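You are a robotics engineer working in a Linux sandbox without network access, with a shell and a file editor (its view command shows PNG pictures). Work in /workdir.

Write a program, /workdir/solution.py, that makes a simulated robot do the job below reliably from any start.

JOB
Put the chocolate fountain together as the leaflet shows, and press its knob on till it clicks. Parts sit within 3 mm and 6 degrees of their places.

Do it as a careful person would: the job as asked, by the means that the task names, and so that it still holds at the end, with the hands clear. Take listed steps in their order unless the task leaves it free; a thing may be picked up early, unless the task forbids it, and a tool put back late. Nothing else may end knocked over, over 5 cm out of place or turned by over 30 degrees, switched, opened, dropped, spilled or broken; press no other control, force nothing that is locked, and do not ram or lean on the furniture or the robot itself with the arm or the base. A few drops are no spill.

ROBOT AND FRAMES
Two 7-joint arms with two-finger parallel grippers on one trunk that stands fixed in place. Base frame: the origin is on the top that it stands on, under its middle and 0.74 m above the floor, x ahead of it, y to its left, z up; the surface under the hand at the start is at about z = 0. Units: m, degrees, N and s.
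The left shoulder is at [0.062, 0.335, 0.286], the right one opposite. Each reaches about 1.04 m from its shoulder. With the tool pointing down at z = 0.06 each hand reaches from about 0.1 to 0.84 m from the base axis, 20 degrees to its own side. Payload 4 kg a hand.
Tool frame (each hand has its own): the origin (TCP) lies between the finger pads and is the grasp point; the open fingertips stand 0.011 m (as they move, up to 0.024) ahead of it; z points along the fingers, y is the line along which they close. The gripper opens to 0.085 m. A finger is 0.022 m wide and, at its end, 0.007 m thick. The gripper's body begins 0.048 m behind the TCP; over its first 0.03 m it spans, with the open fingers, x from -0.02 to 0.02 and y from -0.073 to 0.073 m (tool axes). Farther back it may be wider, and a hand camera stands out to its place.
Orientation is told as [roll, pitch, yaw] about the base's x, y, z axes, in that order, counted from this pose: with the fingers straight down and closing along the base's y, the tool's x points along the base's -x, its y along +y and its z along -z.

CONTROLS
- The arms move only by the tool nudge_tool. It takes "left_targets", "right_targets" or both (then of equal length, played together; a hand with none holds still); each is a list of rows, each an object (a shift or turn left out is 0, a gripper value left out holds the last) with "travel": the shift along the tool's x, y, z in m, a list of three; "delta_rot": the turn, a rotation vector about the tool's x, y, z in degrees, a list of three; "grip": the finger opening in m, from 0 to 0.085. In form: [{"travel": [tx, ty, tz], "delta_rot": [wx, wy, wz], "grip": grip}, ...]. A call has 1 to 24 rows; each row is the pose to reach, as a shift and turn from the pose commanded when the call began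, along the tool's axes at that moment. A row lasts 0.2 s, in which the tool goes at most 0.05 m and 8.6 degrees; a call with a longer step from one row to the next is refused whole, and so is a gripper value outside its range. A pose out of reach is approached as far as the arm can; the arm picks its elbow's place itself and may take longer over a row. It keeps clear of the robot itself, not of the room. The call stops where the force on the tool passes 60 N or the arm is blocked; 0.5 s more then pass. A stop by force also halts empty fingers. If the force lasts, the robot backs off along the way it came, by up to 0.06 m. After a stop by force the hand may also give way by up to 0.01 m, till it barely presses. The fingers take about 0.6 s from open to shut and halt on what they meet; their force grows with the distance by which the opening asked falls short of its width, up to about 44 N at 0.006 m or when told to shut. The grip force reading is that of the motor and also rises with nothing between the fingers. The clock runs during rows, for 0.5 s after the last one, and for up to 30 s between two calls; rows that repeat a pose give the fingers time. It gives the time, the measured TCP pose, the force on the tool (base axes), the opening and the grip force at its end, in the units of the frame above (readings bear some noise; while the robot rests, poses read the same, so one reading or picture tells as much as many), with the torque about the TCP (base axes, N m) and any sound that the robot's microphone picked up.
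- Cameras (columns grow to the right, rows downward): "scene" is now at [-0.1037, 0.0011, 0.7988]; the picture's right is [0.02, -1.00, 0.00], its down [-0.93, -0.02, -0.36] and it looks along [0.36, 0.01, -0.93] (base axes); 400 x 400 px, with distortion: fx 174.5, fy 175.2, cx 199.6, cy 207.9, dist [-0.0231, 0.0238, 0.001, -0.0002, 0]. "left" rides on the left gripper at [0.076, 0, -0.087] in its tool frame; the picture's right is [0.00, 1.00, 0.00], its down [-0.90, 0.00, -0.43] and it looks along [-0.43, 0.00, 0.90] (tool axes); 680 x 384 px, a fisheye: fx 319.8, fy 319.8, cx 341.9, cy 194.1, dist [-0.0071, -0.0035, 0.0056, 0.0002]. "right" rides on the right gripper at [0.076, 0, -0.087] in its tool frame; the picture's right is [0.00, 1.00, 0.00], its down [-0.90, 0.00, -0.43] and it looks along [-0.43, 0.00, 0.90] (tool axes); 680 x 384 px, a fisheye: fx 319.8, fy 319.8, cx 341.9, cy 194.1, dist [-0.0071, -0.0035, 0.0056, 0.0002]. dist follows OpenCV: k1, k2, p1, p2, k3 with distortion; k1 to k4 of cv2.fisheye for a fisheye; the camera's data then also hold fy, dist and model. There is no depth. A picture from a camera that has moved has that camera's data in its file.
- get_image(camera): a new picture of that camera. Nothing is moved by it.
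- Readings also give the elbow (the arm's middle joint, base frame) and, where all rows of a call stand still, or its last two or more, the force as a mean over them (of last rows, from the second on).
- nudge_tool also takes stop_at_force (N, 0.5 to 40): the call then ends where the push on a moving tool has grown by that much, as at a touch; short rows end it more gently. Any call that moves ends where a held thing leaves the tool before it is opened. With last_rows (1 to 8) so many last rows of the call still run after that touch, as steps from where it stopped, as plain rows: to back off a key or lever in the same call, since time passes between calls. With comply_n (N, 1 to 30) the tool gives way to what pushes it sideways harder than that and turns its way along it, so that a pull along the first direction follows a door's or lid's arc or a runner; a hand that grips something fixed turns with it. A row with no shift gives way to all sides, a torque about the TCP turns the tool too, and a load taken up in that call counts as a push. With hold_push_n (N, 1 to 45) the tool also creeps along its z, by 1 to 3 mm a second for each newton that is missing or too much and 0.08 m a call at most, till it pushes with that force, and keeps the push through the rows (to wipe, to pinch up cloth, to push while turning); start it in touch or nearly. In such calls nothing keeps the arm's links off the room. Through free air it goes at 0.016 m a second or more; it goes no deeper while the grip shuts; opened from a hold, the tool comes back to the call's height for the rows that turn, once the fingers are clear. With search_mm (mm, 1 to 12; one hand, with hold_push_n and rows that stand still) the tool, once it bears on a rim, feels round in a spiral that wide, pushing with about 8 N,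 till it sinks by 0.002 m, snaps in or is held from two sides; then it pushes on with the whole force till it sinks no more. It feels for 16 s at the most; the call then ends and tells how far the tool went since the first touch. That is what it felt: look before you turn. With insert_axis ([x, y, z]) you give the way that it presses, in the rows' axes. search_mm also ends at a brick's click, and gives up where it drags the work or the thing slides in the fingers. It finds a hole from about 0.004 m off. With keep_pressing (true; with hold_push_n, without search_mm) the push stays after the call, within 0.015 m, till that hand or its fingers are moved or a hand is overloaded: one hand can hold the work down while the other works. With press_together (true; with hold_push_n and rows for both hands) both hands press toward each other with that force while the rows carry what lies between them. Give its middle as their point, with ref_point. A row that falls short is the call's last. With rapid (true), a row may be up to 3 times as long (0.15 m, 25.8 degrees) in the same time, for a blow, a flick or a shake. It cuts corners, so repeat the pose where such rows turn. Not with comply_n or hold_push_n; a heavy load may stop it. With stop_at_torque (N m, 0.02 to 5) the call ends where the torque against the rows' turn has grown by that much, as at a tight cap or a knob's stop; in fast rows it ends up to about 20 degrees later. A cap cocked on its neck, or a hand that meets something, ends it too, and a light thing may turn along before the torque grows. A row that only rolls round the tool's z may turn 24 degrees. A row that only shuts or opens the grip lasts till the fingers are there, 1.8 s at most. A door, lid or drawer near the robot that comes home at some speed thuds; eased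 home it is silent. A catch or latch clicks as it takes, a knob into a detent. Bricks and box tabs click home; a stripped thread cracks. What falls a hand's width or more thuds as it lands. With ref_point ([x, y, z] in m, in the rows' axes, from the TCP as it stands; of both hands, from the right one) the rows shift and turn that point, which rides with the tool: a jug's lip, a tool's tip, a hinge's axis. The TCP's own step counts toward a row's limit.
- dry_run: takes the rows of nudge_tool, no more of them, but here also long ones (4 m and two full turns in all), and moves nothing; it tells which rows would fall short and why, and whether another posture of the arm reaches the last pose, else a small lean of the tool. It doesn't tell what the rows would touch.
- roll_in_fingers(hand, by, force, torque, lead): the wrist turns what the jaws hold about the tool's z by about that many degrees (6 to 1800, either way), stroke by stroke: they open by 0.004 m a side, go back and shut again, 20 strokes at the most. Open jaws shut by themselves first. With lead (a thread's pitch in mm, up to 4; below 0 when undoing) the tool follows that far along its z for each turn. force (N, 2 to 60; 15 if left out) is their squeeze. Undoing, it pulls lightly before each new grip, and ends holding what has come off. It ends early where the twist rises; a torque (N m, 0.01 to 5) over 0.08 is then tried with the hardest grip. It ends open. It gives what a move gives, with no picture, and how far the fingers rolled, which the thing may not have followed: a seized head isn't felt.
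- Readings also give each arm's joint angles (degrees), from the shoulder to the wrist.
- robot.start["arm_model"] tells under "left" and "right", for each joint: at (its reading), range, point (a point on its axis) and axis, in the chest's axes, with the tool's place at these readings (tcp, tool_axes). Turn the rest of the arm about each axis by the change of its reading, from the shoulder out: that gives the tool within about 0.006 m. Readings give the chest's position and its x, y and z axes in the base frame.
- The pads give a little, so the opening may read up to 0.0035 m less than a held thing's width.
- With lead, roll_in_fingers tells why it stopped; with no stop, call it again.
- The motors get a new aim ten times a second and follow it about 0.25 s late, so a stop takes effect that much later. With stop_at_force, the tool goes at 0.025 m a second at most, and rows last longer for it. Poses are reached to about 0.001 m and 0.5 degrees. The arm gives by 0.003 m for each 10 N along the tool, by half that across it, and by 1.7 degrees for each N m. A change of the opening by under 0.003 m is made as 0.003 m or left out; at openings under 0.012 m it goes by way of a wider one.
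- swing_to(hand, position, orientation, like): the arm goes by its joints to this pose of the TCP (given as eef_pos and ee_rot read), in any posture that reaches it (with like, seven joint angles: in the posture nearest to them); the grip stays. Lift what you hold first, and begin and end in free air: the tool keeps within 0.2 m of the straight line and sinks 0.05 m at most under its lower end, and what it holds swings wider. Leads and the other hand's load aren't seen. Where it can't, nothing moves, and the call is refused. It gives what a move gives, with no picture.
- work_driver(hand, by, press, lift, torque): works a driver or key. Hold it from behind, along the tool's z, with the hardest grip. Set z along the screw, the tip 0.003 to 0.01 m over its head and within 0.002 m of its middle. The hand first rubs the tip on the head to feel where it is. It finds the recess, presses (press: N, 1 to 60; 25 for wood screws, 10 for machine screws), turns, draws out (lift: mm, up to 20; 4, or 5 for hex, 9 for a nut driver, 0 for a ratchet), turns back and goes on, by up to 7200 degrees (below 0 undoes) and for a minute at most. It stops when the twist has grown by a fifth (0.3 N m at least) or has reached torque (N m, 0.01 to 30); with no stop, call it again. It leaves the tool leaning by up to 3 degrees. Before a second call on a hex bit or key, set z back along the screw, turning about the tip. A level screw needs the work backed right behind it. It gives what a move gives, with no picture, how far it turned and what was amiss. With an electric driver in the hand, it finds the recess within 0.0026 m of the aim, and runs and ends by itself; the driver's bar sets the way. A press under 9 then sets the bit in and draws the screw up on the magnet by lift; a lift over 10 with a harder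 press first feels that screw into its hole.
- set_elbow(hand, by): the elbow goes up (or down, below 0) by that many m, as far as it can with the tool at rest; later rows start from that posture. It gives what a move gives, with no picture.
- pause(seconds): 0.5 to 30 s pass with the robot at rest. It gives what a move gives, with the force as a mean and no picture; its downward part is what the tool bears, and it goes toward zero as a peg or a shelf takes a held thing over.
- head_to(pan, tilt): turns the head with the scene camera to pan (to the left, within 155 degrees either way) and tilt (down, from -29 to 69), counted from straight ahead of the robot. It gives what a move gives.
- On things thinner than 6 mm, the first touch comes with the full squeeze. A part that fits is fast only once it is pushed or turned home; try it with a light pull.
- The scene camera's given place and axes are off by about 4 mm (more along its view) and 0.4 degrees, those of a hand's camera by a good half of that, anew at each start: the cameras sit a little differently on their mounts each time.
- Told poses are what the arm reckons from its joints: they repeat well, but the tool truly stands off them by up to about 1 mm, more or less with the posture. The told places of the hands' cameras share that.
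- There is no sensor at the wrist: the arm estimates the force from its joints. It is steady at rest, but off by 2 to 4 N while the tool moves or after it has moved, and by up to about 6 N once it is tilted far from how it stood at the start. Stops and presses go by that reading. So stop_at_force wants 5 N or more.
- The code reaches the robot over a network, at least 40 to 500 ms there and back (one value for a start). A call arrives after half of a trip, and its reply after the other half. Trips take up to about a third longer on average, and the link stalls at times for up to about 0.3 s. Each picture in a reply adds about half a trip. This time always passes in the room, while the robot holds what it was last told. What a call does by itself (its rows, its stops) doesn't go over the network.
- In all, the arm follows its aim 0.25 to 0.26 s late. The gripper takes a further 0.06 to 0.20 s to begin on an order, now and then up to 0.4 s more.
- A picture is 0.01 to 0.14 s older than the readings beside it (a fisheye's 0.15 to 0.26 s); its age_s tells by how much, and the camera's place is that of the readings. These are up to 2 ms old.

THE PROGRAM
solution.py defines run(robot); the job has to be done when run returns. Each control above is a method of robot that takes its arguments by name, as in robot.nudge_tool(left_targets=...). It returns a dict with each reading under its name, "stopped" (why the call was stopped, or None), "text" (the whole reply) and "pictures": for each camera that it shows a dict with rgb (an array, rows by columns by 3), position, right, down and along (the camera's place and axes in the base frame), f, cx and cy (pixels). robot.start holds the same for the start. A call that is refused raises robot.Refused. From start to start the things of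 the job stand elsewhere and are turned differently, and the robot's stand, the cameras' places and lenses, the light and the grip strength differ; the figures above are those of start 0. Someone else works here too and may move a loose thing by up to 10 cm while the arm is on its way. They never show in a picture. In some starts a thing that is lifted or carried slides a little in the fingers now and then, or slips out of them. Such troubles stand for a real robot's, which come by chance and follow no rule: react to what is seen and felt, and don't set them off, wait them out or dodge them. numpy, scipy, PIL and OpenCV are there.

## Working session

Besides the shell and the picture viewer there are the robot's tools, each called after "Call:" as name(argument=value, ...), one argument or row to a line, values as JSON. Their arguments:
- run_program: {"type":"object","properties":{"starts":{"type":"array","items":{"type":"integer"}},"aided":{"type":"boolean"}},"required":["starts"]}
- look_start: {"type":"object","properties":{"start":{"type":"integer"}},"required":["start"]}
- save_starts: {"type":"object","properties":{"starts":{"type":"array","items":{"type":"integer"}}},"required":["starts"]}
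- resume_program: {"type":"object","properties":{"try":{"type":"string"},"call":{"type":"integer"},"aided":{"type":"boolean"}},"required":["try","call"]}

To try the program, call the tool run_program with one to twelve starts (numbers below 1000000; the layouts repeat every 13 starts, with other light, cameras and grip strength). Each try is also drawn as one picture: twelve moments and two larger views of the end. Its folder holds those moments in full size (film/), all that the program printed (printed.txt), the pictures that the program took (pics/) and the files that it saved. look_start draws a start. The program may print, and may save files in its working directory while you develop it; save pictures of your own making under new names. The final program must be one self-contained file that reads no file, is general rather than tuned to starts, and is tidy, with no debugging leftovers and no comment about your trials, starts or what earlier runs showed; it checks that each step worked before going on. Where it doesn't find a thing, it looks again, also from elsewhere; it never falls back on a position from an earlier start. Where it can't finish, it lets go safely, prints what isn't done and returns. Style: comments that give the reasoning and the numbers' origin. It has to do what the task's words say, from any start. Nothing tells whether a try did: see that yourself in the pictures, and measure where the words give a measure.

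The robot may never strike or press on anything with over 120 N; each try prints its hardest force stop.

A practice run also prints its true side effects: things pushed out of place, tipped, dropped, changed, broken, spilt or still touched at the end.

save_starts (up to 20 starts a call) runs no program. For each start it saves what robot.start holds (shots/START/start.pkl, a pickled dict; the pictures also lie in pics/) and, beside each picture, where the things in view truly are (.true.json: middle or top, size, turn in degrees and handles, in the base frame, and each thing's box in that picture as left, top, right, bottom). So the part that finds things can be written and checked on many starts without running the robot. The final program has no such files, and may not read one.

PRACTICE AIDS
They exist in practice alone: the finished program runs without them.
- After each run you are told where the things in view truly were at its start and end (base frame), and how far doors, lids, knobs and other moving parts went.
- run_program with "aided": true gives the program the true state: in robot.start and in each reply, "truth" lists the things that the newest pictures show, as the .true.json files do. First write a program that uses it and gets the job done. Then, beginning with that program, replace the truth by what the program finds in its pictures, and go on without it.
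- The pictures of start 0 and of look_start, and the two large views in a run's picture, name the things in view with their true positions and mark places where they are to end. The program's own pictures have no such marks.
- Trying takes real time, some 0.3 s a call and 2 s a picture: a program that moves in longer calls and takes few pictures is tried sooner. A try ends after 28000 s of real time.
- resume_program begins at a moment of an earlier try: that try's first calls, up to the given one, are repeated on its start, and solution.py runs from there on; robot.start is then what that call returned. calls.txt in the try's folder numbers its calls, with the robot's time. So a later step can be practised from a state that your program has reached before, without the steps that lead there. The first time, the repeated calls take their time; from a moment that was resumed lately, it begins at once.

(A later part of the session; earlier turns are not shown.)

```bash
cd /workdir; sed -n 1,420p solution.py
```

```text
"""Puts the chocolate fountain together as its leaflet shows.

Both hands' cameras look the table over and find each part by its circles. For
each step of the leaflet, the hand, side and posture with the most room are
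chosen; the part is taken, aimed at the fountain by sight and lowered till it
rests. The height at which it rests tells whether it is home, and for the knob
its click. After any surprise the table is looked over anew and the step redone.
"""
import copy
import itertools
from dataclasses import dataclass

import cv2
import numpy as np
from scipy.optimize import least_squares
from scipy.spatial.transform import Rotation

UP = np.array([0.0, 0.0, 1.0])
FINGERS_DOWN = np.diag([-1.0, 1.0, -1.0])
WIDE_OPEN = 0.085


class Surprise(Exception):
    """Things are not as they were seen, so the plan for this step no longer holds."""


class Stuck(Exception):
    """The job cannot go on."""


# ---------------------------------------------------------------------------
# Poses. A pose is [x, y, z, bearing, lean]. The bearing is the side on which
# the hand's camera stands (degrees from the base's x). The lean turns the hand
# about its closing line, so the pads stay parallel to an upright part; below 0
# the wrist leans away from the camera, which then stands over the part.
# ---------------------------------------------------------------------------

def heading(bearing):
    angle = np.radians(bearing)
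    return np.stack([np.cos(angle), np.sin(angle), 0 * angle], -1)


def attitude(bearing, lean):
    """The tool's axes, as columns."""
    out = heading(bearing)
    lean = np.radians(lean)[..., None]
    x = np.cos(lean) * out - np.sin(lean) * UP
    z = -np.sin(lean) * out - np.cos(lean) * UP
    return np.stack([x, np.cross(z, x), z], -1)


def axes_of(pose):
    return attitude(pose[..., 3], pose[..., 4])


def shifted(pose, by):
    return pose + np.concatenate([by, np.zeros(np.shape(by)[:-1] + (2,))], -1)


def at_height(pose, z):
    return shifted(pose, (z - pose[..., 2:3]) * UP)


def fingertip(width):
    """How far the tips stand ahead of the TCP: they swing on 0.057 m links."""
    return 0.0247 - 0.057 * (1 - np.sqrt(1 - (width / 0.114 - 0.087) ** 2))


def box_points(x, y, z, pitch=0.008):
    """Points on the faces of a box given by three ranges."""
    ticks = [np.linspace(a, b, 1 + int(np.ceil(abs(b - a) / pitch))) for a, b in (x, y, z)]
    grid = np.stack(np.meshgrid(*ticks, indexing='ij'), -1)
    skin = np.ones(grid.shape[:3], bool)
    skin[1:-1, 1:-1, 1:-1] = False
    return grid[skin]


def ring_points(radius, heights, count=20):
    ring = radius * heading(np.arange(count) * 360.0 / count)
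    return np.concatenate([ring + z * UP for z in heights])


def finger_boxes(width):
    """Pad, finger and links of both fingers, and the body, as ranges in the tool frame."""
    tip, half = fingertip(width), width / 2
    one = [((-0.011, 0.011), (half, half + 0.008), (tip - 0.022, tip)),
           ((-0.011, 0.011), (half, half + 0.014), (tip - 0.038, tip - 0.022)),
           ((-0.016, 0.016), (half + 0.003, half + 0.030), (tip - 0.058, tip - 0.038)),
           ((-0.020, 0.020), (min(half, 0.02), 0.063 + 0.12 * width), (-0.048, tip - 0.058))]
    return one + [(x, (-y[1], -y[0]), z) for x, y, z in one] + [((-0.02, 0.02), (-0.073, 0.073), (-0.095, -0.048))]


def hand_points(width):
    """The hand's skin, with the housing on its back, the camera and its bracket
    as the other hand's camera sees them, and the wrist."""
    body = [((-0.062, -0.030), (-0.025, 0.025), (-0.126, -0.084)),
            ((0.062, 0.098), (-0.020, 0.020), (-0.120, -0.086)),
            ((0.036, 0.062), (-0.012, 0.012), (-0.130, -0.106))]
    return np.concatenate([box_points(*box) for box in finger_boxes(width) + body]
                          + [ring_points(0.042, np.arange(-0.2, -0.09, 0.015))])


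# ---------------------------------------------------------------------------
# What the arms must keep clear of
# ---------------------------------------------------------------------------

# The furniture round the table, as boxes (low corner, high corner), read off
# the head camera's pictures: the wall, its shelves, the counter on the right,
# and the back of the table, where cloths lie.
FURNITURE = np.array([[[0.650, -1, -1], [2, 1, 2]],
                      [[0.440, -0.5, 0.575], [2, 0.65, 2]],
                      [[0.050, -2, -1], [2, -0.515, 0.17]],
                      [[0.400, -1, -1], [2, 1, 0.08]]])
# The robot's own fixed parts, as upright tubes (x, y, outer radius, top, inner
# radius): the arms' feet and the head's mast with its bracket.
FIXTURES = np.array([[0.06, 0.33, 0.056, 0.2, 0], [0.06, -0.33, 0.056, 0.2, 0], [-0.045, 0, 0.05, 1.0, 0],
                     [0, 0, 0.055, 0.15, 0], [0.05, 0, 0.035, 0.135, 0]])
LINK_RADIUS = 0.055
# The table between the robot and the leaflet, as a grid, and the boards' thickness.
CELL = 0.0025
TABLE_X, TABLE_Y = np.arange(0.06, 0.41, CELL), np.arange(-0.5, 0.5, CELL)
BOARD = 0.01


def gap_to_tubes(points, tubes):
    x, y, z = np.ascontiguousarray(np.moveaxis(points, -1, 0), np.float32)
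    gap = np.full(x.shape, 1, np.float32)
    for axis_x, axis_y, outer, top, inner in np.float32(tubes):
        off_axis = np.sqrt((x - axis_x) ** 2 + (y - axis_y) ** 2)
        gap = np.minimum(gap, np.maximum(np.maximum(off_axis - outer, inner - off_axis), z - top))
    return gap


def gap_to_room(points):
    x, y, z = np.ascontiguousarray(np.moveaxis(points, -1, 0), np.float32)
    boxes = [np.sqrt(sum((along - along.clip(*ends)) ** 2 for along, ends in zip((x, y, z), box.T)))
             for box in np.float32(FURNITURE)]
    # The leaflet (0.42 m wide, 0.265 m high) leans back by 25 degrees at the
    # middle of the table's back; 3 cm all round allow for how it was put down.
    leaflet = np.maximum.reduce([0.91 * (0.39 - x) + 0.42 * z, np.abs(y) - 0.26, z - 0.28])
    return np.minimum.reduce(boxes + [leaflet])


def gap_to_all(points, tubes):
    return np.minimum(gap_to_tubes(points, tubes), gap_to_room(points))


def hand_gap(poses, skin, tubes):
    """The least gap between the hand and everything else, for each pose."""
    return gap_to_all(poses[..., None, :3] + skin @ np.swapaxes(axes_of(poses), -1, -2), tubes).min(-1)


# ---------------------------------------------------------------------------
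# One arm: its kinematics, and its moves
# ---------------------------------------------------------------------------

class Arm:
    SWIVELS = (-45.0, -30.0, -15.0, 0.0, 15.0, 30.0, 45.0)

    def __init__(self, robot, side):
        self.robot, self.side = robot, side
        self.sign = 1.0 if side == 'left' else -1.0
        model = robot.start['arm_model'][side]
        chest = np.array(robot.start['chest position'])
        self.model_at = np.array(model['at'])
        self.limits = np.array(model['range']).T
        self.model_points = np.array(model['point']) + chest
        self.model_axes = np.array(model['axis'])
        self.model_axes /= np.linalg.norm(self.model_axes, axis=1)[:, None]
        self.model_tcp = np.array(model['tcp']) + chest
        self.model_tool = np.array(model['tool_axes']).T
        _, self.zero_tool, points, self.zero_axes = (a[0] for a in self.chain(np.zeros((1, 7))))
        self.shoulder = points[1]
        self.upper = points[3, 2] - points[1, 2]
        self.fore = points[5, 2] - points[3, 2]
        self.hand = np.linalg.norm(self.model_tcp - self.model_points[5])
        # Parked, the hand hangs over the table's own side, 0.1 m over the tallest part.
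        self.park = np.array([0.24, 0.42 * self.sign, 0.30, 180 + 70 * self.sign, 0.0])
        self.parked = self.postures(self.park[None], np.zeros(1))[0]
        self.parked_outline = self.outline(self.parked[None])[0]
        self.mount = np.zeros(6)
        self.clicked = False
        self.read(robot.start)
        self.aim_here()

    # -- kinematics, each for many postures at once

    def chain(self, joints):
        """TCP, tool axes, and each joint's point and axis."""
        turn = np.broadcast_to(np.eye(3), (len(joints), 3, 3))
        shift = np.zeros((len(joints), 3))
        points, axes = [], []
        for k, (point, axis) in enumerate(zip(self.model_points, self.model_axes)):
            points.append(turn @ point + shift)
            axes.append(turn @ axis)
            angle = np.radians(joints[:, k] - self.model_at[k])
            turn = turn @ Rotation.from_rotvec(angle[:, None] * axis).as_matrix()
            shift = points[-1] - turn @ point
        return (turn @ self.model_tcp + shift, turn @ self.model_tool,
                np.stack(points, 1), np.stack(axes, 1))

    def follow(self, joints, poses, rounds=2):
        """The postures that reach the poses with the least joint motion, which
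        is how the robot picks its elbow's place."""
        wanted = axes_of(poses)
        for _ in range(rounds):
            tcp, tool, points, axes = self.chain(joints)
            twist = 0.5 * np.cross(tool, wanted, axis=1).sum(2)
            miss = np.concatenate([poses[:, :3] - tcp, twist], 1)
            slope = np.concatenate([np.cross(axes, tcp[:, None] - points), axes], 2)
            normal = np.swapaxes(slope, 1, 2) @ slope + 1e-5 * np.eye(6)
            step = (slope @ np.linalg.solve(normal, miss[..., None]))[..., 0]
            joints = joints + np.degrees(np.clip(step, -0.5, 0.5))
        return joints

    def postures(self, poses, swivels):
        """Postures for the poses, the elbow swung by so much from straight up."""
        tool = axes_of(poses)
        line = poses[:, :3] - self.hand * tool[:, :, 2] - self.shoulder
        span = np.linalg.norm(line, axis=1, keepdims=True)
        line = line / span
        span = np.clip(span, self.upper - self.fore + 0.01, self.upper + self.fore - 0.001)
        along = (self.upper ** 2 - self.fore ** 2 + span ** 2) / (2 * span)
        level = np.cross(UP, line)
        level /= np.linalg.norm(level, axis=1, keepdims=True) + 1e-9
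        swivels = np.radians(swivels)[:, None]
        out = np.cos(swivels) * np.cross(line, level) + np.sin(swivels) * level
        elbow = along * line + np.sqrt(self.upper ** 2 - along ** 2) * out
        upper, fore = elbow / self.upper, (span * line - elbow) / self.fore
        hinge = np.cross(upper, fore)
        hinge /= np.linalg.norm(hinge, axis=1, keepdims=True)
        upper_axes, fore_axes = (np.stack([np.cross(hinge, z), hinge, z], -1) for z in (upper, fore))
        first = self.zyz(upper_axes)
        leans_back = np.abs(first[:, 2]) > 90
        first[leans_back] = first[leans_back] * [1, -1, 1] + [180, 0, 180]
        bend = np.degrees(np.arccos((upper * fore).sum(1, keepdims=True)))
        last = self.zyz(np.swapaxes(fore_axes, 1, 2) @ tool @ self.zero_tool.T)
        joints = np.concatenate([first, bend, last], 1) * np.sign(self.zero_axes[:, 1:].sum(1))
        return self.follow((joints + 180) % 360 - 180, poses, 3)

    @staticmethod
    def zyz(turn):
        return np.degrees(np.stack([np.arctan2(turn[:, 1, 2], turn[:, 0, 2]),
                                    np.arccos(np.clip(turn[:, 2, 2], -1, 1)),
                                    np.arctan2(turn[:, 2, 1], -turn[:, 2, 0])], 1))

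    def outline(self, joints):
        """Points along the links from the upper arm's middle on; the last two are the hand's middle and the TCP."""
        tcp, _, points, _ = self.chain(joints)
        shoulder, elbow, wrist = points[:, 1], points[:, 3], points[:, 5]
        spans = [(shoulder, elbow, (0.5, 0.75)), (elbow, wrist, (0, 0.2, 0.4, 0.6, 0.8)),
                 (wrist, tcp, (0, 0.15, 0.3, 0.65, 1))]
        return np.stack([a + t * (b - a) for a, b, parts in spans for t in parts], 1)

    def room(self, joints, tubes, others):
        """The least gap round the links; from the other arm the robot itself wants 3 cm more."""
        points = self.outline(joints)
        apart = np.linalg.norm(points[:, :, None] - others, axis=-1).min((1, 2)) - 1.5 * LINK_RADIUS
        return np.minimum(gap_to_all(points[:, :-2], tubes).min(1), apart) - LINK_RADIUS

    def ease(self, joints, poses, tubes, others):
        """Rates postures for poses: 1 with 5 cm round the links and 15 degrees to spare
        in every joint, 0 at 1 cm or 3 degrees, and below 0 if not to be used."""
        spare = np.minimum(joints - self.limits[0], self.limits[1] - joints).min(1)
        # A nearly straight elbow is as awkward as a joint at its stop.
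        spare = np.minimum(spare, joints[:, 3] - 20)
        rating = np.minimum((self.room(joints, tubes, others) - 0.01) / 0.04, (spare - 3) / 12)
        reached = np.linalg.norm(self.chain(joints)[0] - poses[:, :3], axis=1) < 0.005
        return np.where(reached, np.minimum(rating, 1), -1)

    def ease_along(self, joints, path, tubes, others):
        """The worst rating on each of many paths (along the first axis)."""
        joints, ease = joints.copy(), np.ones(len(joints))
        for poses in path:
            alive = ease > 0
            if alive.any():
                joints[alive] = self.follow(joints[alive], poses[alive])
                ease[alive] = np.minimum(ease[alive], self.ease(joints[alive], poses[alive], tubes, others))
        return ease

    # -- readings

    def read(self, reply):
        side = self.side
        self.clicked |= 'heard:' in reply['text'] and 'snap' in reply['text'].split('heard:')[-1]
        self.position = np.array(reply[side + '_eef_pos'])
        turn = Rotation.from_euler('xyz', reply[side + '_ee_rot'], degrees=True)
        self.axes = turn.as_matrix() @ FINGERS_DOWN
        self.width = reply[side + '_gripper_width']
        self.joints = np.array(reply[side + '_joint angles'])
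        self.stopped = reply['stopped']

    def aim_here(self):
        """Takes the measured pose as the commanded one, as the robot does after a stop."""
        self.aim_position, self.aim_axes = self.position, self.axes
        bearing = np.degrees(np.arctan2(-self.axes[0, 1], self.axes[1, 1]) + np.pi)
        lean = np.degrees(np.arctan2(-self.axes[2, 0], -self.axes[2, 2]))
        self.pose = np.r_[self.position, bearing, lean]

    def aim_at(self, pose):
        self.pose, self.aim_position, self.aim_axes = pose, pose[:3], axes_of(pose)

    # -- moves. Rows count from the commanded pose, so that is kept track of:
    # counting from the measured one would add each move's error to the next.

    def move(self, goal, step=0.04, grip=None, **options):
        """Goes straight to a pose. Tells whether it got there without a stop."""
        start, way = self.pose, goal - self.pose
        way[3] = (way[3] + 180) % 360 - 180
        if np.allclose(way, 0) and grip is None:
            return True
        # 6 degrees a row stays under the 8.6 allowed and within half a turn a call.
        count = int(np.ceil(max(np.linalg.norm(way[:3]) / step, np.hypot(*way[3:]) / 6, 1)))
        path = start + np.linspace(0, 1, count + 1)[1:, None] * way
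        for part in np.array_split(path, int(np.ceil(count / 24))):
            travel = (part[:, :3] - self.aim_position) @ self.aim_axes
            turns = Rotation.from_matrix(self.aim_axes.T @ axes_of(part)).as_rotvec(degrees=True)
            rows = [{'travel': a.tolist(), 'delta_rot': b.tolist()} for a, b in zip(travel, turns)]
            if grip is not None:
                rows[0]['grip'] = float(grip)
            self.read(self.robot.nudge_tool(**{self.side + '_targets': rows}, **options))
            if self.stopped and "on the row's line" in self.stopped:
                done = (self.position - start[:3]) @ way[:3] / max(way[:3] @ way[:3], 1e-12)
                self.aim_at(start + done * way)
            elif self.stopped:
                self.aim_here()
            else:
                self.aim_at(part[-1])
            if self.stopped:
                return False
        return np.linalg.norm(self.position - goal[:3]) < 0.005

    def grip(self, width):
        rows = [{'travel': [0.0, 0.0, 0.0], 'grip': float(width)}]
        self.read(self.robot.nudge_tool(**{self.side + '_targets': rows}))

    def feel_for_hole(self):
        """Feels round with a held part that bears on a rim, till it sinks."""
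        rows = [{'travel': [0.0, 0.0, 0.0]}] * 3
        self.read(self.robot.nudge_tool(**{self.side + '_targets': rows}, hold_push_n=8, search_mm=4,
                                        insert_axis=(-UP @ self.aim_axes).tolist()))
        self.aim_here()

    def look(self):
        # A picture is up to 0.26 s older than its camera's told place, so the arm comes to rest first.
        self.read(self.robot.pause(seconds=0.5))
        return self.robot.get_image(camera=self.side)['pictures'][self.side]

    def swing(self, pose, joints):
        """Goes by the joints to a pose, in a given posture."""
        angles = Rotation.from_matrix(axes_of(pose) @ FINGERS_DOWN).as_euler('xyz', degrees=True)
        try:
            self.read(self.robot.swing_to(hand=self.side, position=pose[:3].tolist(),
                                          orientation=angles.tolist(), like=joints.tolist()))
        except self.robot.Refused:
            return False
        if self.stopped:
            self.aim_here()
        else:
            self.aim_at(pose)
        return not self.stopped

    def travel(self, way):
        """Follows a planned way; tells whether there was one and the hand got to its end."""
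        return bool(way) and all(self.move(pose) if joints is None else self.swing(pose, joints)
                                 for pose, joints in way)


# ---------------------------------------------------------------------------
# The parts. All are bodies of revolution and go on the way up that they stand.
# Sizes are in mm, heights over the part's own foot, read off close pictures.
# ---------------------------------------------------------------------------

@dataclass
class Mark:
    """What shows of a part at one height: edges that are circles of these radii,
    or with `tone` a disc (first radius) that stands out from a ring round it."""
    height: float
    radii: tuple
    tone: object = None
    near_half: bool = False     # the part itself hides the far half


@dataclass(eq=False)
class Part:
    name: str
    body: list              # upright tubes (outer radius, top, inner radius) that enclose it
    marks: list
    width: float = 0.0      # its width where it is gripped
    low: float = 0.0        # how far down the fingers reach on it
    grip: float = 0.0       # the opening to ask for; 0 squeezes with all force
    foot: float = 0.0       # a long part's radius at its foot
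    at: np.ndarray = None   # where its foot is (m), once it has been found

    def __post_init__(self):
        self.body = np.array(self.body) / 1000
        self.width, self.low, self.grip = self.width / 1000, self.low / 1000, self.grip / 1000
        self.radius, self.height, _ = self.body.max(0)
        self.hull = np.concatenate([ring_points(outer, [0, top]) for outer, top, _ in self.body])
        self.opening = max(self.width + 0.016, 0.04)

    def fills(self, opening):
        """Whether the fingers stand as they do on this part; the pads give by up to 3.5 mm."""
        return max(self.width - 0.0035, self.grip + 0.0007) < opening < self.width + 0.002

    def tubes(self):
        return np.array([[*self.at[:2], outer, self.at[2] + top, inner] for outer, top, inner in self.body])

    def grasp(self, foot, bearing, lean):
        """The hand's pose when it holds the part with its foot there. The axis
        crosses the pads 11.5 mm behind their tips, and the pads' lower corners
        (11 mm off their middle line) come down to `low`."""
        bearing, lean = np.broadcast_arrays(bearing, float(lean))
        angle = np.radians(np.abs(lean))[..., None]
        crossing = foot + (self.low + 0.011 * np.sin(angle) + 0.0115 * np.cos(angle)) * UP
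        tcp = crossing - (fingertip(self.width) - 0.0115) * attitude(bearing, lean)[..., 2]
        return np.concatenate([tcp, bearing[..., None], lean[..., None]], -1)


def whiteness(image):
```

```bash
cd /workdir; sed -n 420,830p solution.py
```

```text
def whiteness(image):
    """High for white plastic, and about equally low for bright but yellow wood and for slate."""
    return 2.5 * image[..., 2] - 1.5 * image[..., 0]


def coolness(image):
    """High for the slate that shows through a spacer, low for the brown spacer."""
    return image[..., 2] - image[..., 0]


def dark_warmth(image):
    """The knob is as dark as the slate boards but less blue. What is brighter
    than half the picture's white (0.67 below it, in the logarithm) doesn't count."""
    return np.clip(-3 * image[..., 0] - 2, 0, 1) * (1 + image[..., 0] - image[..., 2])


def fountain_parts():
    """All parts, the easiest to make out first."""
    def tier(size, radius, crease):
        return Part(size + ' tier', [(radius, 15, 0), (20.5, 36, 0)],
                    [Mark(0, (radius,)), Mark(13, (crease,)), Mark(35.8, (20.5, 16.4))], 41, 20)

    def spacer():
        return Part('spacer', [(20.5, 22, 0)], [Mark(22, (20.5, 17)), Mark(22, (15, 17.5, 20), coolness)], 41, 7)

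    return [Part('base', [(76, 67, 0), (70, 80, 57), (12, 112, 0)],
                 [Mark(70, (68.5,)), Mark(80, (66, 60)), Mark(94.5, (11.3,))]),
            Part('basin', [(88, 32, 64), (64, 4, 0), (21, 32, 0)],
                 [Mark(4, (65,)), Mark(29, (88,)), Mark(31.2, (85, 21, 16.8))], 42, 8),
            tier('large', 60, 45), tier('middle', 48, 37.8), tier('small', 36, 30.5), spacer(), spacer(), spacer(),
            Part('seal', [(22, 10, 0)], [Mark(10, (22, 12.4))], 44, 1.5, grip=41),
            Part('crown', [(28.5, 28, 0)], [Mark(15, (16,)), Mark(28, (28.2, 25.3))], 56.4, 12),
            Part('column', [(16, 170, 0)], [Mark(170, (16, 13.3))], 32, 145, foot=15.2),
            Part('auger', [(11, 190, 0)],
                 [Mark(189.7, (3.7,)), Mark(189.7, (3.3, 4.5, 8), whiteness),
                  Mark(130, (7, 11.5, 17), whiteness), Mark(50, (7, 11.5, 17), whiteness)], 8, 167, foot=9),
            Part('knob', [(11, 24, 0)], [Mark(23, (10, 11.5, 16), dark_warmth), Mark(22, (10.8,))], 22, 11)]


@dataclass
class Step:
    part: str
    seat: float     # the part's foot over the base's foot when it is on (m)
    leans: tuple    # leans of the hand that suit, the best first
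    sight: str      # the part of the fountain to aim by


# The leaflet's order. To take a ring far down the column, the hand has to lean
# so far that its camera passes beside the column. The basin hides all that it
# could be aimed by, but its hub is 5 mm wider all round than the base's boss.
STEPS = [Step('seal', 0.070, (-25, -15, -35, 0), 'base'),
         Step('basin', 0.080, (-25, -35, -15, 0), None),
         Step('auger', 0.094, (0, -15, -30), 'basin'),
         Step('column', 0.094, (0, -15, -30), 'basin'),
         Step('spacer', 0.112, (-56, -60), 'column'),
         Step('large tier', 0.122, (-56, -50), 'column'),
         Step('spacer', 0.158, (-50, -56), 'column'),
         Step('middle tier', 0.168, (-40, -50, -56), 'column'),
         Step('spacer', 0.204, (-40, -50, -56), 'column'),
         Step('small tier', 0.214, (-40, -30, -50), 'column'),
         Step('crown', 0.250, (-40, -30, -50), 'column'),
         Step('knob', 0.272, (-25, -35, -15, 0), 'auger')]


# ---------------------------------------------------------------------------
# Planning: which hand takes a part, from which side, and in which posture
# ---------------------------------------------------------------------------

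ENTRY, LOOK, PICK, LIFT, ACROSS, GATE, HOVER, SEAT = range(8)


@dataclass
class Route:
    """One way to bring a part to a goal."""
    arm: Arm
    part: Part
    goal: np.ndarray        # where the part's foot is to end
    joints: np.ndarray      # the posture to begin in
    poses: np.ndarray       # from ENTRY to SEAT
    merit: float
    stage: int = ENTRY      # the pose that the hand is at or on its way to


def between(poses, length=0.03, turn=6.0):
    """Fills in straight legs between the poses along the first axis."""
    path = [poses[:1]]
    for start, goal in zip(poses[:-1], poses[1:]):
        way = goal - start
        count = max(np.linalg.norm(way[..., :3], axis=-1).max() / length, np.abs(way[..., 3:]).max() / turn)
        path.append(np.linspace(start, goal, 1 + int(np.ceil(count)))[1:])
    return np.concatenate(path)


class Planner:
    BEARINGS = np.arange(0.0, 360.0, 10.0)

    def __init__(self, arms, parts):
        self.arms, self.parts = arms, parts
        self.stack = parts[:1]      # the fountain so far
        self.ground = None          # its height at each place of the table
        self.pegs = {}              # for each long part, the peg that it stood on
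        self.failed = []            # routes on which something went wrong

    def placed(self, name):
        return next(part for part in self.stack if part.name == name)

    def loose(self):
        return [part for part in self.parts if part not in self.stack and part.at is not None]

    def tubes(self, without=None):
        """All that stands on the table, as upright tubes."""
        found = [part.tubes() for part in self.parts if part.at is not None and part is not without]
        return np.concatenate([FIXTURES, *found, *self.pegs.values()])

    def other(self, arm):
        return self.arms[arm is self.arms[0]]

    def waypoints(self, part, goal, lean, take, put):
        """The poses from ENTRY to SEAT, for bearings at which to take the part
        and to put it down."""
        clear = max(other.at[2] + other.height for other in self.loose()) + 0.025
        over, aside = clear, 0.0
        if np.allclose(goal[:2], self.stack[0].at[:2]):
            over = max(other.at[2] + other.height for other in self.stack) + 0.02
            # From the gate the camera sees the fountain's top past the part's far
            # edge, and a long part's foot against the table beside the basin.
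            aside = 0.105 if part.foot else min(part.radius + 0.035 - lean / 3000, 0.105)
        pick, seat = part.grasp(part.at, take, lean), part.grasp(goal, put, lean)
        hold = pick[..., 2:3] - part.at[2]
        # From 8 cm back along the fingers the part shows in the picture's middle.
        look = shifted(pick, -0.08 * axes_of(pick)[..., 2])
        entry = at_height(look, np.maximum(look[..., 2:3], max(clear, 0.15) + 0.03))
        hover = at_height(seat, over + hold)
        gate = shifted(hover, -aside * heading(put))
        lift = at_height(pick, clear + hold)
        return np.stack([entry, look, pick, lift, at_height(gate, max(clear, over) + hold), gate, hover, seat])

    def routes(self, arm, part, goal, lean):
        """All routes with one hand and lean that the hand and the arm have room for."""
        things, skin = self.tubes(without=part), hand_points(part.opening)
        poses = self.waypoints(part, goal, lean, self.BEARINGS, self.BEARINGS)
        gaps, usable = [], []
        for legs in (poses[:LIFT], poses[ACROSS:]):
            reach = np.linalg.norm(legs[..., :3] - arm.hand * axes_of(legs)[..., 2] - arm.shoulder, axis=-1)
            near = (reach.min(0) > 0.25) & (reach.max(0) < 0.72)
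            gaps.append(np.zeros(len(near)))
            gaps[-1][near] = np.min([hand_gap(pose[near], skin, things) for pose in between(legs[1:], 0.04)], 0)
            usable.append(np.flatnonzero(gaps[-1] > 0.003))
            if not len(usable[-1]):
                return []
        take, put, swivel = (a.ravel() for a in np.meshgrid(*usable, Arm.SWIVELS))
        turn = (self.BEARINGS[put] - self.BEARINGS[take] + 180) % 360 - 180
        tried = np.flatnonzero(np.abs(turn) <= 110)
        if not len(tried):
            return []
        # Where there is much choice, a sample of it does.
        tried = np.random.default_rng(0).permutation(tried)[:1000]
        take, put, swivel, turn = (a[tried] for a in (take, put, swivel, turn))
        poses = self.waypoints(part, goal, lean, self.BEARINGS[take], self.BEARINGS[take] + turn)
        first = arm.postures(poses[ENTRY], swivel)
        ease = arm.ease_along(first, between(poses, 0.04, 8.0), things, self.other(arm).parked_outline)
        # Room for the arm and the hand counts most (up to 12 mm round the hand),
        # then little turning with the part and little swinging before.
        merit = (np.sqrt(ease.clip(0)) + (np.minimum(gaps[0][take], 0.012) + np.minimum(gaps[1][put], 0.012)) / 0.012
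                 - np.abs(turn) / 600 - np.abs(first - arm.joints).max(1) / 600)
        # After a failure with the part in the same place, another side is worth a try.
        for failed in self.failed:
            change = poses[PICK] - failed.poses[PICK]
            alike = (np.linalg.norm(change[:, :3], axis=1) < 0.03) & (np.cos(np.radians(change[:, 3])) > 0.9)
            merit -= 0.5 * alike * (failed.arm is arm)
        return [Route(arm, part, goal, first[k], poses[:, k], merit[k]) for k in np.flatnonzero(ease > 0)]

    def carry_is_clear(self, route):
        """Whether the hand and the part in it pass everything on the way across,
        by 12 mm or by nearly as much as at the way's ends."""
        part, pick = route.part, route.poses[PICK]
        load = (ring_points(part.radius, [0.0]) + part.at - pick[:3]) @ axes_of(pick)
        path, things = between(route.poses[LIFT:SEAT], 0.02), self.tubes(without=part)
        return all(gaps.min() > min(0.012, gaps[0] - 0.002, gaps[-1] - 0.002)
                   for gaps in (hand_gap(path, skin, things) for skin in (load, hand_points(part.width))))

    def best_route(self, parts, goal, leans):
        """The best route for one of the parts, or None. A later lean, and a hand
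        that has to reach across the fountain, are second choices."""
        choices = [(0.15 * rank + 0.3 * (arm.sign * part.at[1] < 0), arm, part, lean)
                   for rank, lean in enumerate(leans) for arm in self.arms for part in parts]
        best = None
        for penalty, arm, part, lean in sorted(choices, key=lambda choice: choice[0]):
            if best and best.merit > 2.6 - penalty:
                break
            routes = sorted(self.routes(arm, part, goal, lean), key=lambda route: -route.merit)
            clear = itertools.islice(filter(self.carry_is_clear, routes[:40]), 8)
            route = next((route for route in clear if self.way(arm, route.poses[ENTRY], route.joints)), None)
            if route:
                route.merit -= penalty
                best = route if not best or route.merit > best.merit else best
        return best

    def choose(self, step):
        parts = [part for part in self.loose() if part.name == step.part]
        return self.best_route(parts, self.stack[0].at + step.seat * UP, step.leans)

    def spots(self, part):
        """Flat places to put a part down on, 4 cm apart; those with the most room round them, and near ones, first."""
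        def disc(radius):
            return cv2.getStructuringElement(cv2.MORPH_ELLIPSE, (1 + 2 * int(radius / CELL),) * 2)

        flat = ((cv2.erode(self.ground, disc(0.6 * part.radius + 0.01)) > 0)
                | (cv2.dilate(self.ground, disc(part.radius + 0.01)) == 0))
        # Nearer to the robot than the boards' edge, the cameras see a part badly.
        some = np.s_[8::16, 40::16]
        spots = np.stack([*np.meshgrid(TABLE_X, TABLE_Y), self.ground], -1)[some][flat[some]]
        room = gap_to_all(spots, self.tubes(without=part)) - part.radius
        rank = np.linalg.norm(spots - part.at, axis=1) - 4 * np.minimum(room, 0.03 + part.height / 2)
        return [spots[k] for k in np.argsort(rank) if room[k] > 0.008]

    def helps(self, step, part, spot):
        """Whether the step would have a route if that part stood on that spot."""
        place, part.at = part.at, spot
        route = self.choose(step)
        part.at = place
        return bool(route)

    def detours(self, step):
        """For a step that has no route: parts to move first, each with the spots to try.
        Its own part comes first, then a neighbour that stands in the hand's way.
        If no one move is enough, the neighbours are set farther off one by one."""
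        wanted = [part for part in self.loose() if part.name == step.part]
        if not wanted:
            return

        def gap(part, place):
            return np.linalg.norm(place - wanted[0].at) - part.radius

        near = [part for part in self.loose() if part not in wanted and gap(part, part.at) < 0.13]
        near.sort(key=lambda part: gap(part, part.at) - part.height / 2)
        for part in wanted + near:
            if part in wanted or self.helps(step, part, None):
                yield part, (spot for spot in self.spots(part)[:24] if self.helps(step, part, spot))
        for part in near:
            yield part, (spot for spot in self.spots(part) if gap(part, spot) > gap(part, part.at) + 0.03)

    def detour(self, step):
        for part, spots in self.detours(step):
            for spot in itertools.islice(spots, 4):
                route = self.best_route([part], spot, (0, -15, 15, -30, 30, -45, -60))
                if route:
                    return route
        return None

    # -- ways for an empty hand

    def swing_is_clear(self, arm, start, goal):
        """A swing turns all joints evenly. The links get 1 cm of room on it (or what they
        had at its start) and the hand 2 cm, also over parts that may stand anywhere."""
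        path = np.linspace(start, goal, 2 + int(np.abs(goal - start).max() / 4))
        things = self.tubes()
        floor = 0.03 + max([0.03] + [part.height for part in self.parts if part.at is None])
        tcp, tool, _, _ = arm.chain(path)
        points = tcp[:, None] + hand_points(WIDE_OPEN)[::4] @ np.swapaxes(tool, 1, 2)
        room = arm.room(path, things, self.other(arm).parked_outline)
        return (points[..., 2].min() > floor and gap_to_all(points, things).min() > 0.02
                and room.min() > min(0.01, room[0] - 0.002))

    def lifts(self, arm, pose, joints):
        """A pose, and those straight over it that the arm can rise to, each with its posture."""
        for _ in range(4):
            yield pose, joints
            pose = shifted(pose, 0.06 * UP)
            joints = arm.follow(joints[None], pose[None], 4)[0]
            if arm.ease(joints[None], pose[None], self.tubes(), self.other(arm).parked_outline)[0] <= 0:
                return

    def way(self, arm, pose, joints):
        """The legs that take the hand to a pose in a given posture, or none: up as
        far as needed, a swing (or two, by way of its parking place), and down again.
        A leg is a pose, and the posture if it is swung to."""
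        for (start, first), (goal, last) in itertools.product(self.lifts(arm, arm.pose, arm.joints),
                                                              self.lifts(arm, pose, joints)):
            for swings in ([(goal, last)], [(arm.park, arm.parked), (goal, last)]):
                postures = [first] + [posture for _, posture in swings]
                if all(self.swing_is_clear(arm, a, b) for a, b in zip(postures, postures[1:])):
                    return [(start, None), *swings, (pose, None)]
        return []

    def way_near(self, arm, pose):
        """The same in whatever posture suits, and to a higher pose if the fountain is too near."""
        for rise in (0.0, 0.05, 0.10):
            poses = np.tile(shifted(pose, rise * UP), (len(Arm.SWIVELS), 1))
            joints = arm.postures(poses, np.array(Arm.SWIVELS))
            ease = arm.ease(joints, poses, self.tubes(), self.other(arm).parked_outline)
            for k in np.argsort(np.abs(joints - arm.joints).max(1) / 300 - ease):
                fits = ease[k] > 0 and self.swing_is_clear(arm, joints[k], joints[k])
                way = self.way(arm, poses[k], joints[k]) if fits else []
                if way:
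                    return way
        return []


# ---------------------------------------------------------------------------
# Pictures from the hands' cameras
# ---------------------------------------------------------------------------

class View:
    """One picture, with where it was taken from."""

    def __init__(self, arm, picture):
        self.arm, self.picture = arm, picture
        self.told_position = np.array(picture['position'])
        self.told_axes = Rotation.from_matrix([picture['right'], picture['down'], picture['along']])
        # In the logarithm an edge is as strong in shade as in light; the 12
        # keeps the grain of the darkest parts down.
        self.image = np.log(np.asarray(picture['rgb'], np.float32) + 12)
        self.image -= np.percentile(self.image[..., 1], 90)
        rows, columns = np.indices(self.image.shape[:2])
        inside = np.hypot(columns - picture['cx'], rows - picture['cy']) < picture['f']
        self.free = inside.astype(np.float32)
        for box in finger_boxes(arm.width):
            self.hide(arm.position + box_points(*box, pitch=0.03) @ arm.axes.T)

    def camera(self, mount=None):
        """The camera's place and axes, given how it is shifted and turned on its mount."""
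        mount = self.arm.mount if mount is None else mount
        return (self.told_position + self.told_axes.inv().apply(mount[:3]),
                (Rotation.from_rotvec(-mount[3:]) * self.told_axes).as_matrix())

    def project(self, points, mount=None):
        position, axes = self.camera(mount)
        seen, lens = (points - position) @ axes.T, self.picture
        off_axis = np.hypot(seen[..., 0], seen[..., 1]) + 1e-9
        angle = np.arctan2(off_axis, seen[..., 2])
        bent = angle * np.polyval(np.float32([*lens['dist'][::-1], 1]), np.minimum(angle, 1.2) ** 2)
        return seen[..., :2] * (bent / off_axis)[..., None] * [lens['f'], lens['fy']] + [lens['cx'], lens['cy']]

    def hide(self, points):
        """Masks what lies behind the convex body round these points."""
        hull = cv2.convexHull(self.project(points).round().astype(np.int32))
        cv2.fillConvexPoly(self.free, hull, 0)
        cv2.polylines(self.free, [hull], True, 0, 5)

    def without(self, bodies):
        """The same picture with these convex bodies masked."""
        view = copy.copy(self)
        view.free = self.free.copy()
        for points in bodies:
            view.hide(points)
        return view

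    def moved(self, by):
        """The same picture, for something that has since moved along with the camera."""
        view = copy.copy(self)
        view.told_position = self.told_position + by
        return view

    def flat(self, xs, ys, z):
        """The picture as it falls on a level plane, and where that is in sight."""
        where = self.project(np.stack(np.broadcast_arrays(xs, ys[:, None], z), -1)).astype(np.float32)
        return (cv2.remap(self.image, where, None, cv2.INTER_LINEAR, borderMode=cv2.BORDER_REPLICATE),
                cv2.remap(self.free, where, None, cv2.INTER_LINEAR))


# ---------------------------------------------------------------------------
# Finding parts. Seen on a level plane at a mark's height, the mark is a true
# circle of known size, so one correlation tries it at every place of a grid.
# ---------------------------------------------------------------------------

# A part in plain sight bears out 0.2 to 0.6 of its marks, an empty place under 0.1.
SEEN = 0.12


def ring_weights(offsets, inner, outer):
    """Weights that average over a ring; the offsets from its middle are complex numbers, in cells."""
    ring = np.clip(np.minimum(np.abs(offsets) - inner, outer - np.abs(offsets)) + 0.5, 0, 1)
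    return ring / ring.sum()


def correlate(values, weights):
    return cv2.matchTemplate(np.float32(values), np.float32(weights), cv2.TM_CCORR)


def edge_evidence(image, free, blur, line, normal):
    """How much of a line lies on edges that run its way, and how much of it is in sight."""
    image = cv2.GaussianBlur(image, (0, 0), blur)
    dx, dy = (cv2.Sobel(image, cv2.CV_32F, *way, ksize=1) * blur for way in ((1, 0), (0, 1)))
    xx, yy, xy = (cv2.transform(a * b, np.ones((1, 3))) for a, b in ((dx, dx), (dy, dy), (dx, dy)))
    # Any clear edge counts alike, whichever side is the brighter, since steel
    # mirrors what is round it. Steps of under about 10 % fade out with the grain.
    weight = free / (2 * cv2.GaussianBlur(xx + yy, (0, 0), 2 * blur) + 0.01)
    found = correlate(np.dstack([(xx - yy) * weight, 2 * xy * weight]),
                      np.dstack([line * np.cos(2 * normal), line * np.sin(2 * normal)]))
    return np.array([found, correlate(free, line)])


def spot_evidence(tone, free, disc, surround):
    """How clearly a disc's tone stands out from its surround, against the
    unevenness of both, and how much of the disc is in sight."""
    means, unevenness = [], 0.03 ** 2
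    for weights in (surround, disc):
        seen, total, squares = (correlate(free * tone ** power, weights) for power in range(3))
        means.append(total / (seen + 1e-3))
        unevenness = unevenness + np.abs(squares / (seen + 1e-3) - means[-1] ** 2)
    step = means[1] - means[0]
    return np.array([seen * step / np.sqrt(step ** 2 + 16 * unevenness), seen])


def evidence(view, mark, xs, ys, z):
    """For a part with its foot at each place of a grid: how much of one mark
    the picture bears out, and how much of it is in sight."""
    pitch = xs[1] - xs[0]
    radii, height = np.array(mark.radii) / 1000 / pitch, z + mark.height / 1000
    to_camera = view.told_position - [xs.mean(), ys.mean(), height]
```

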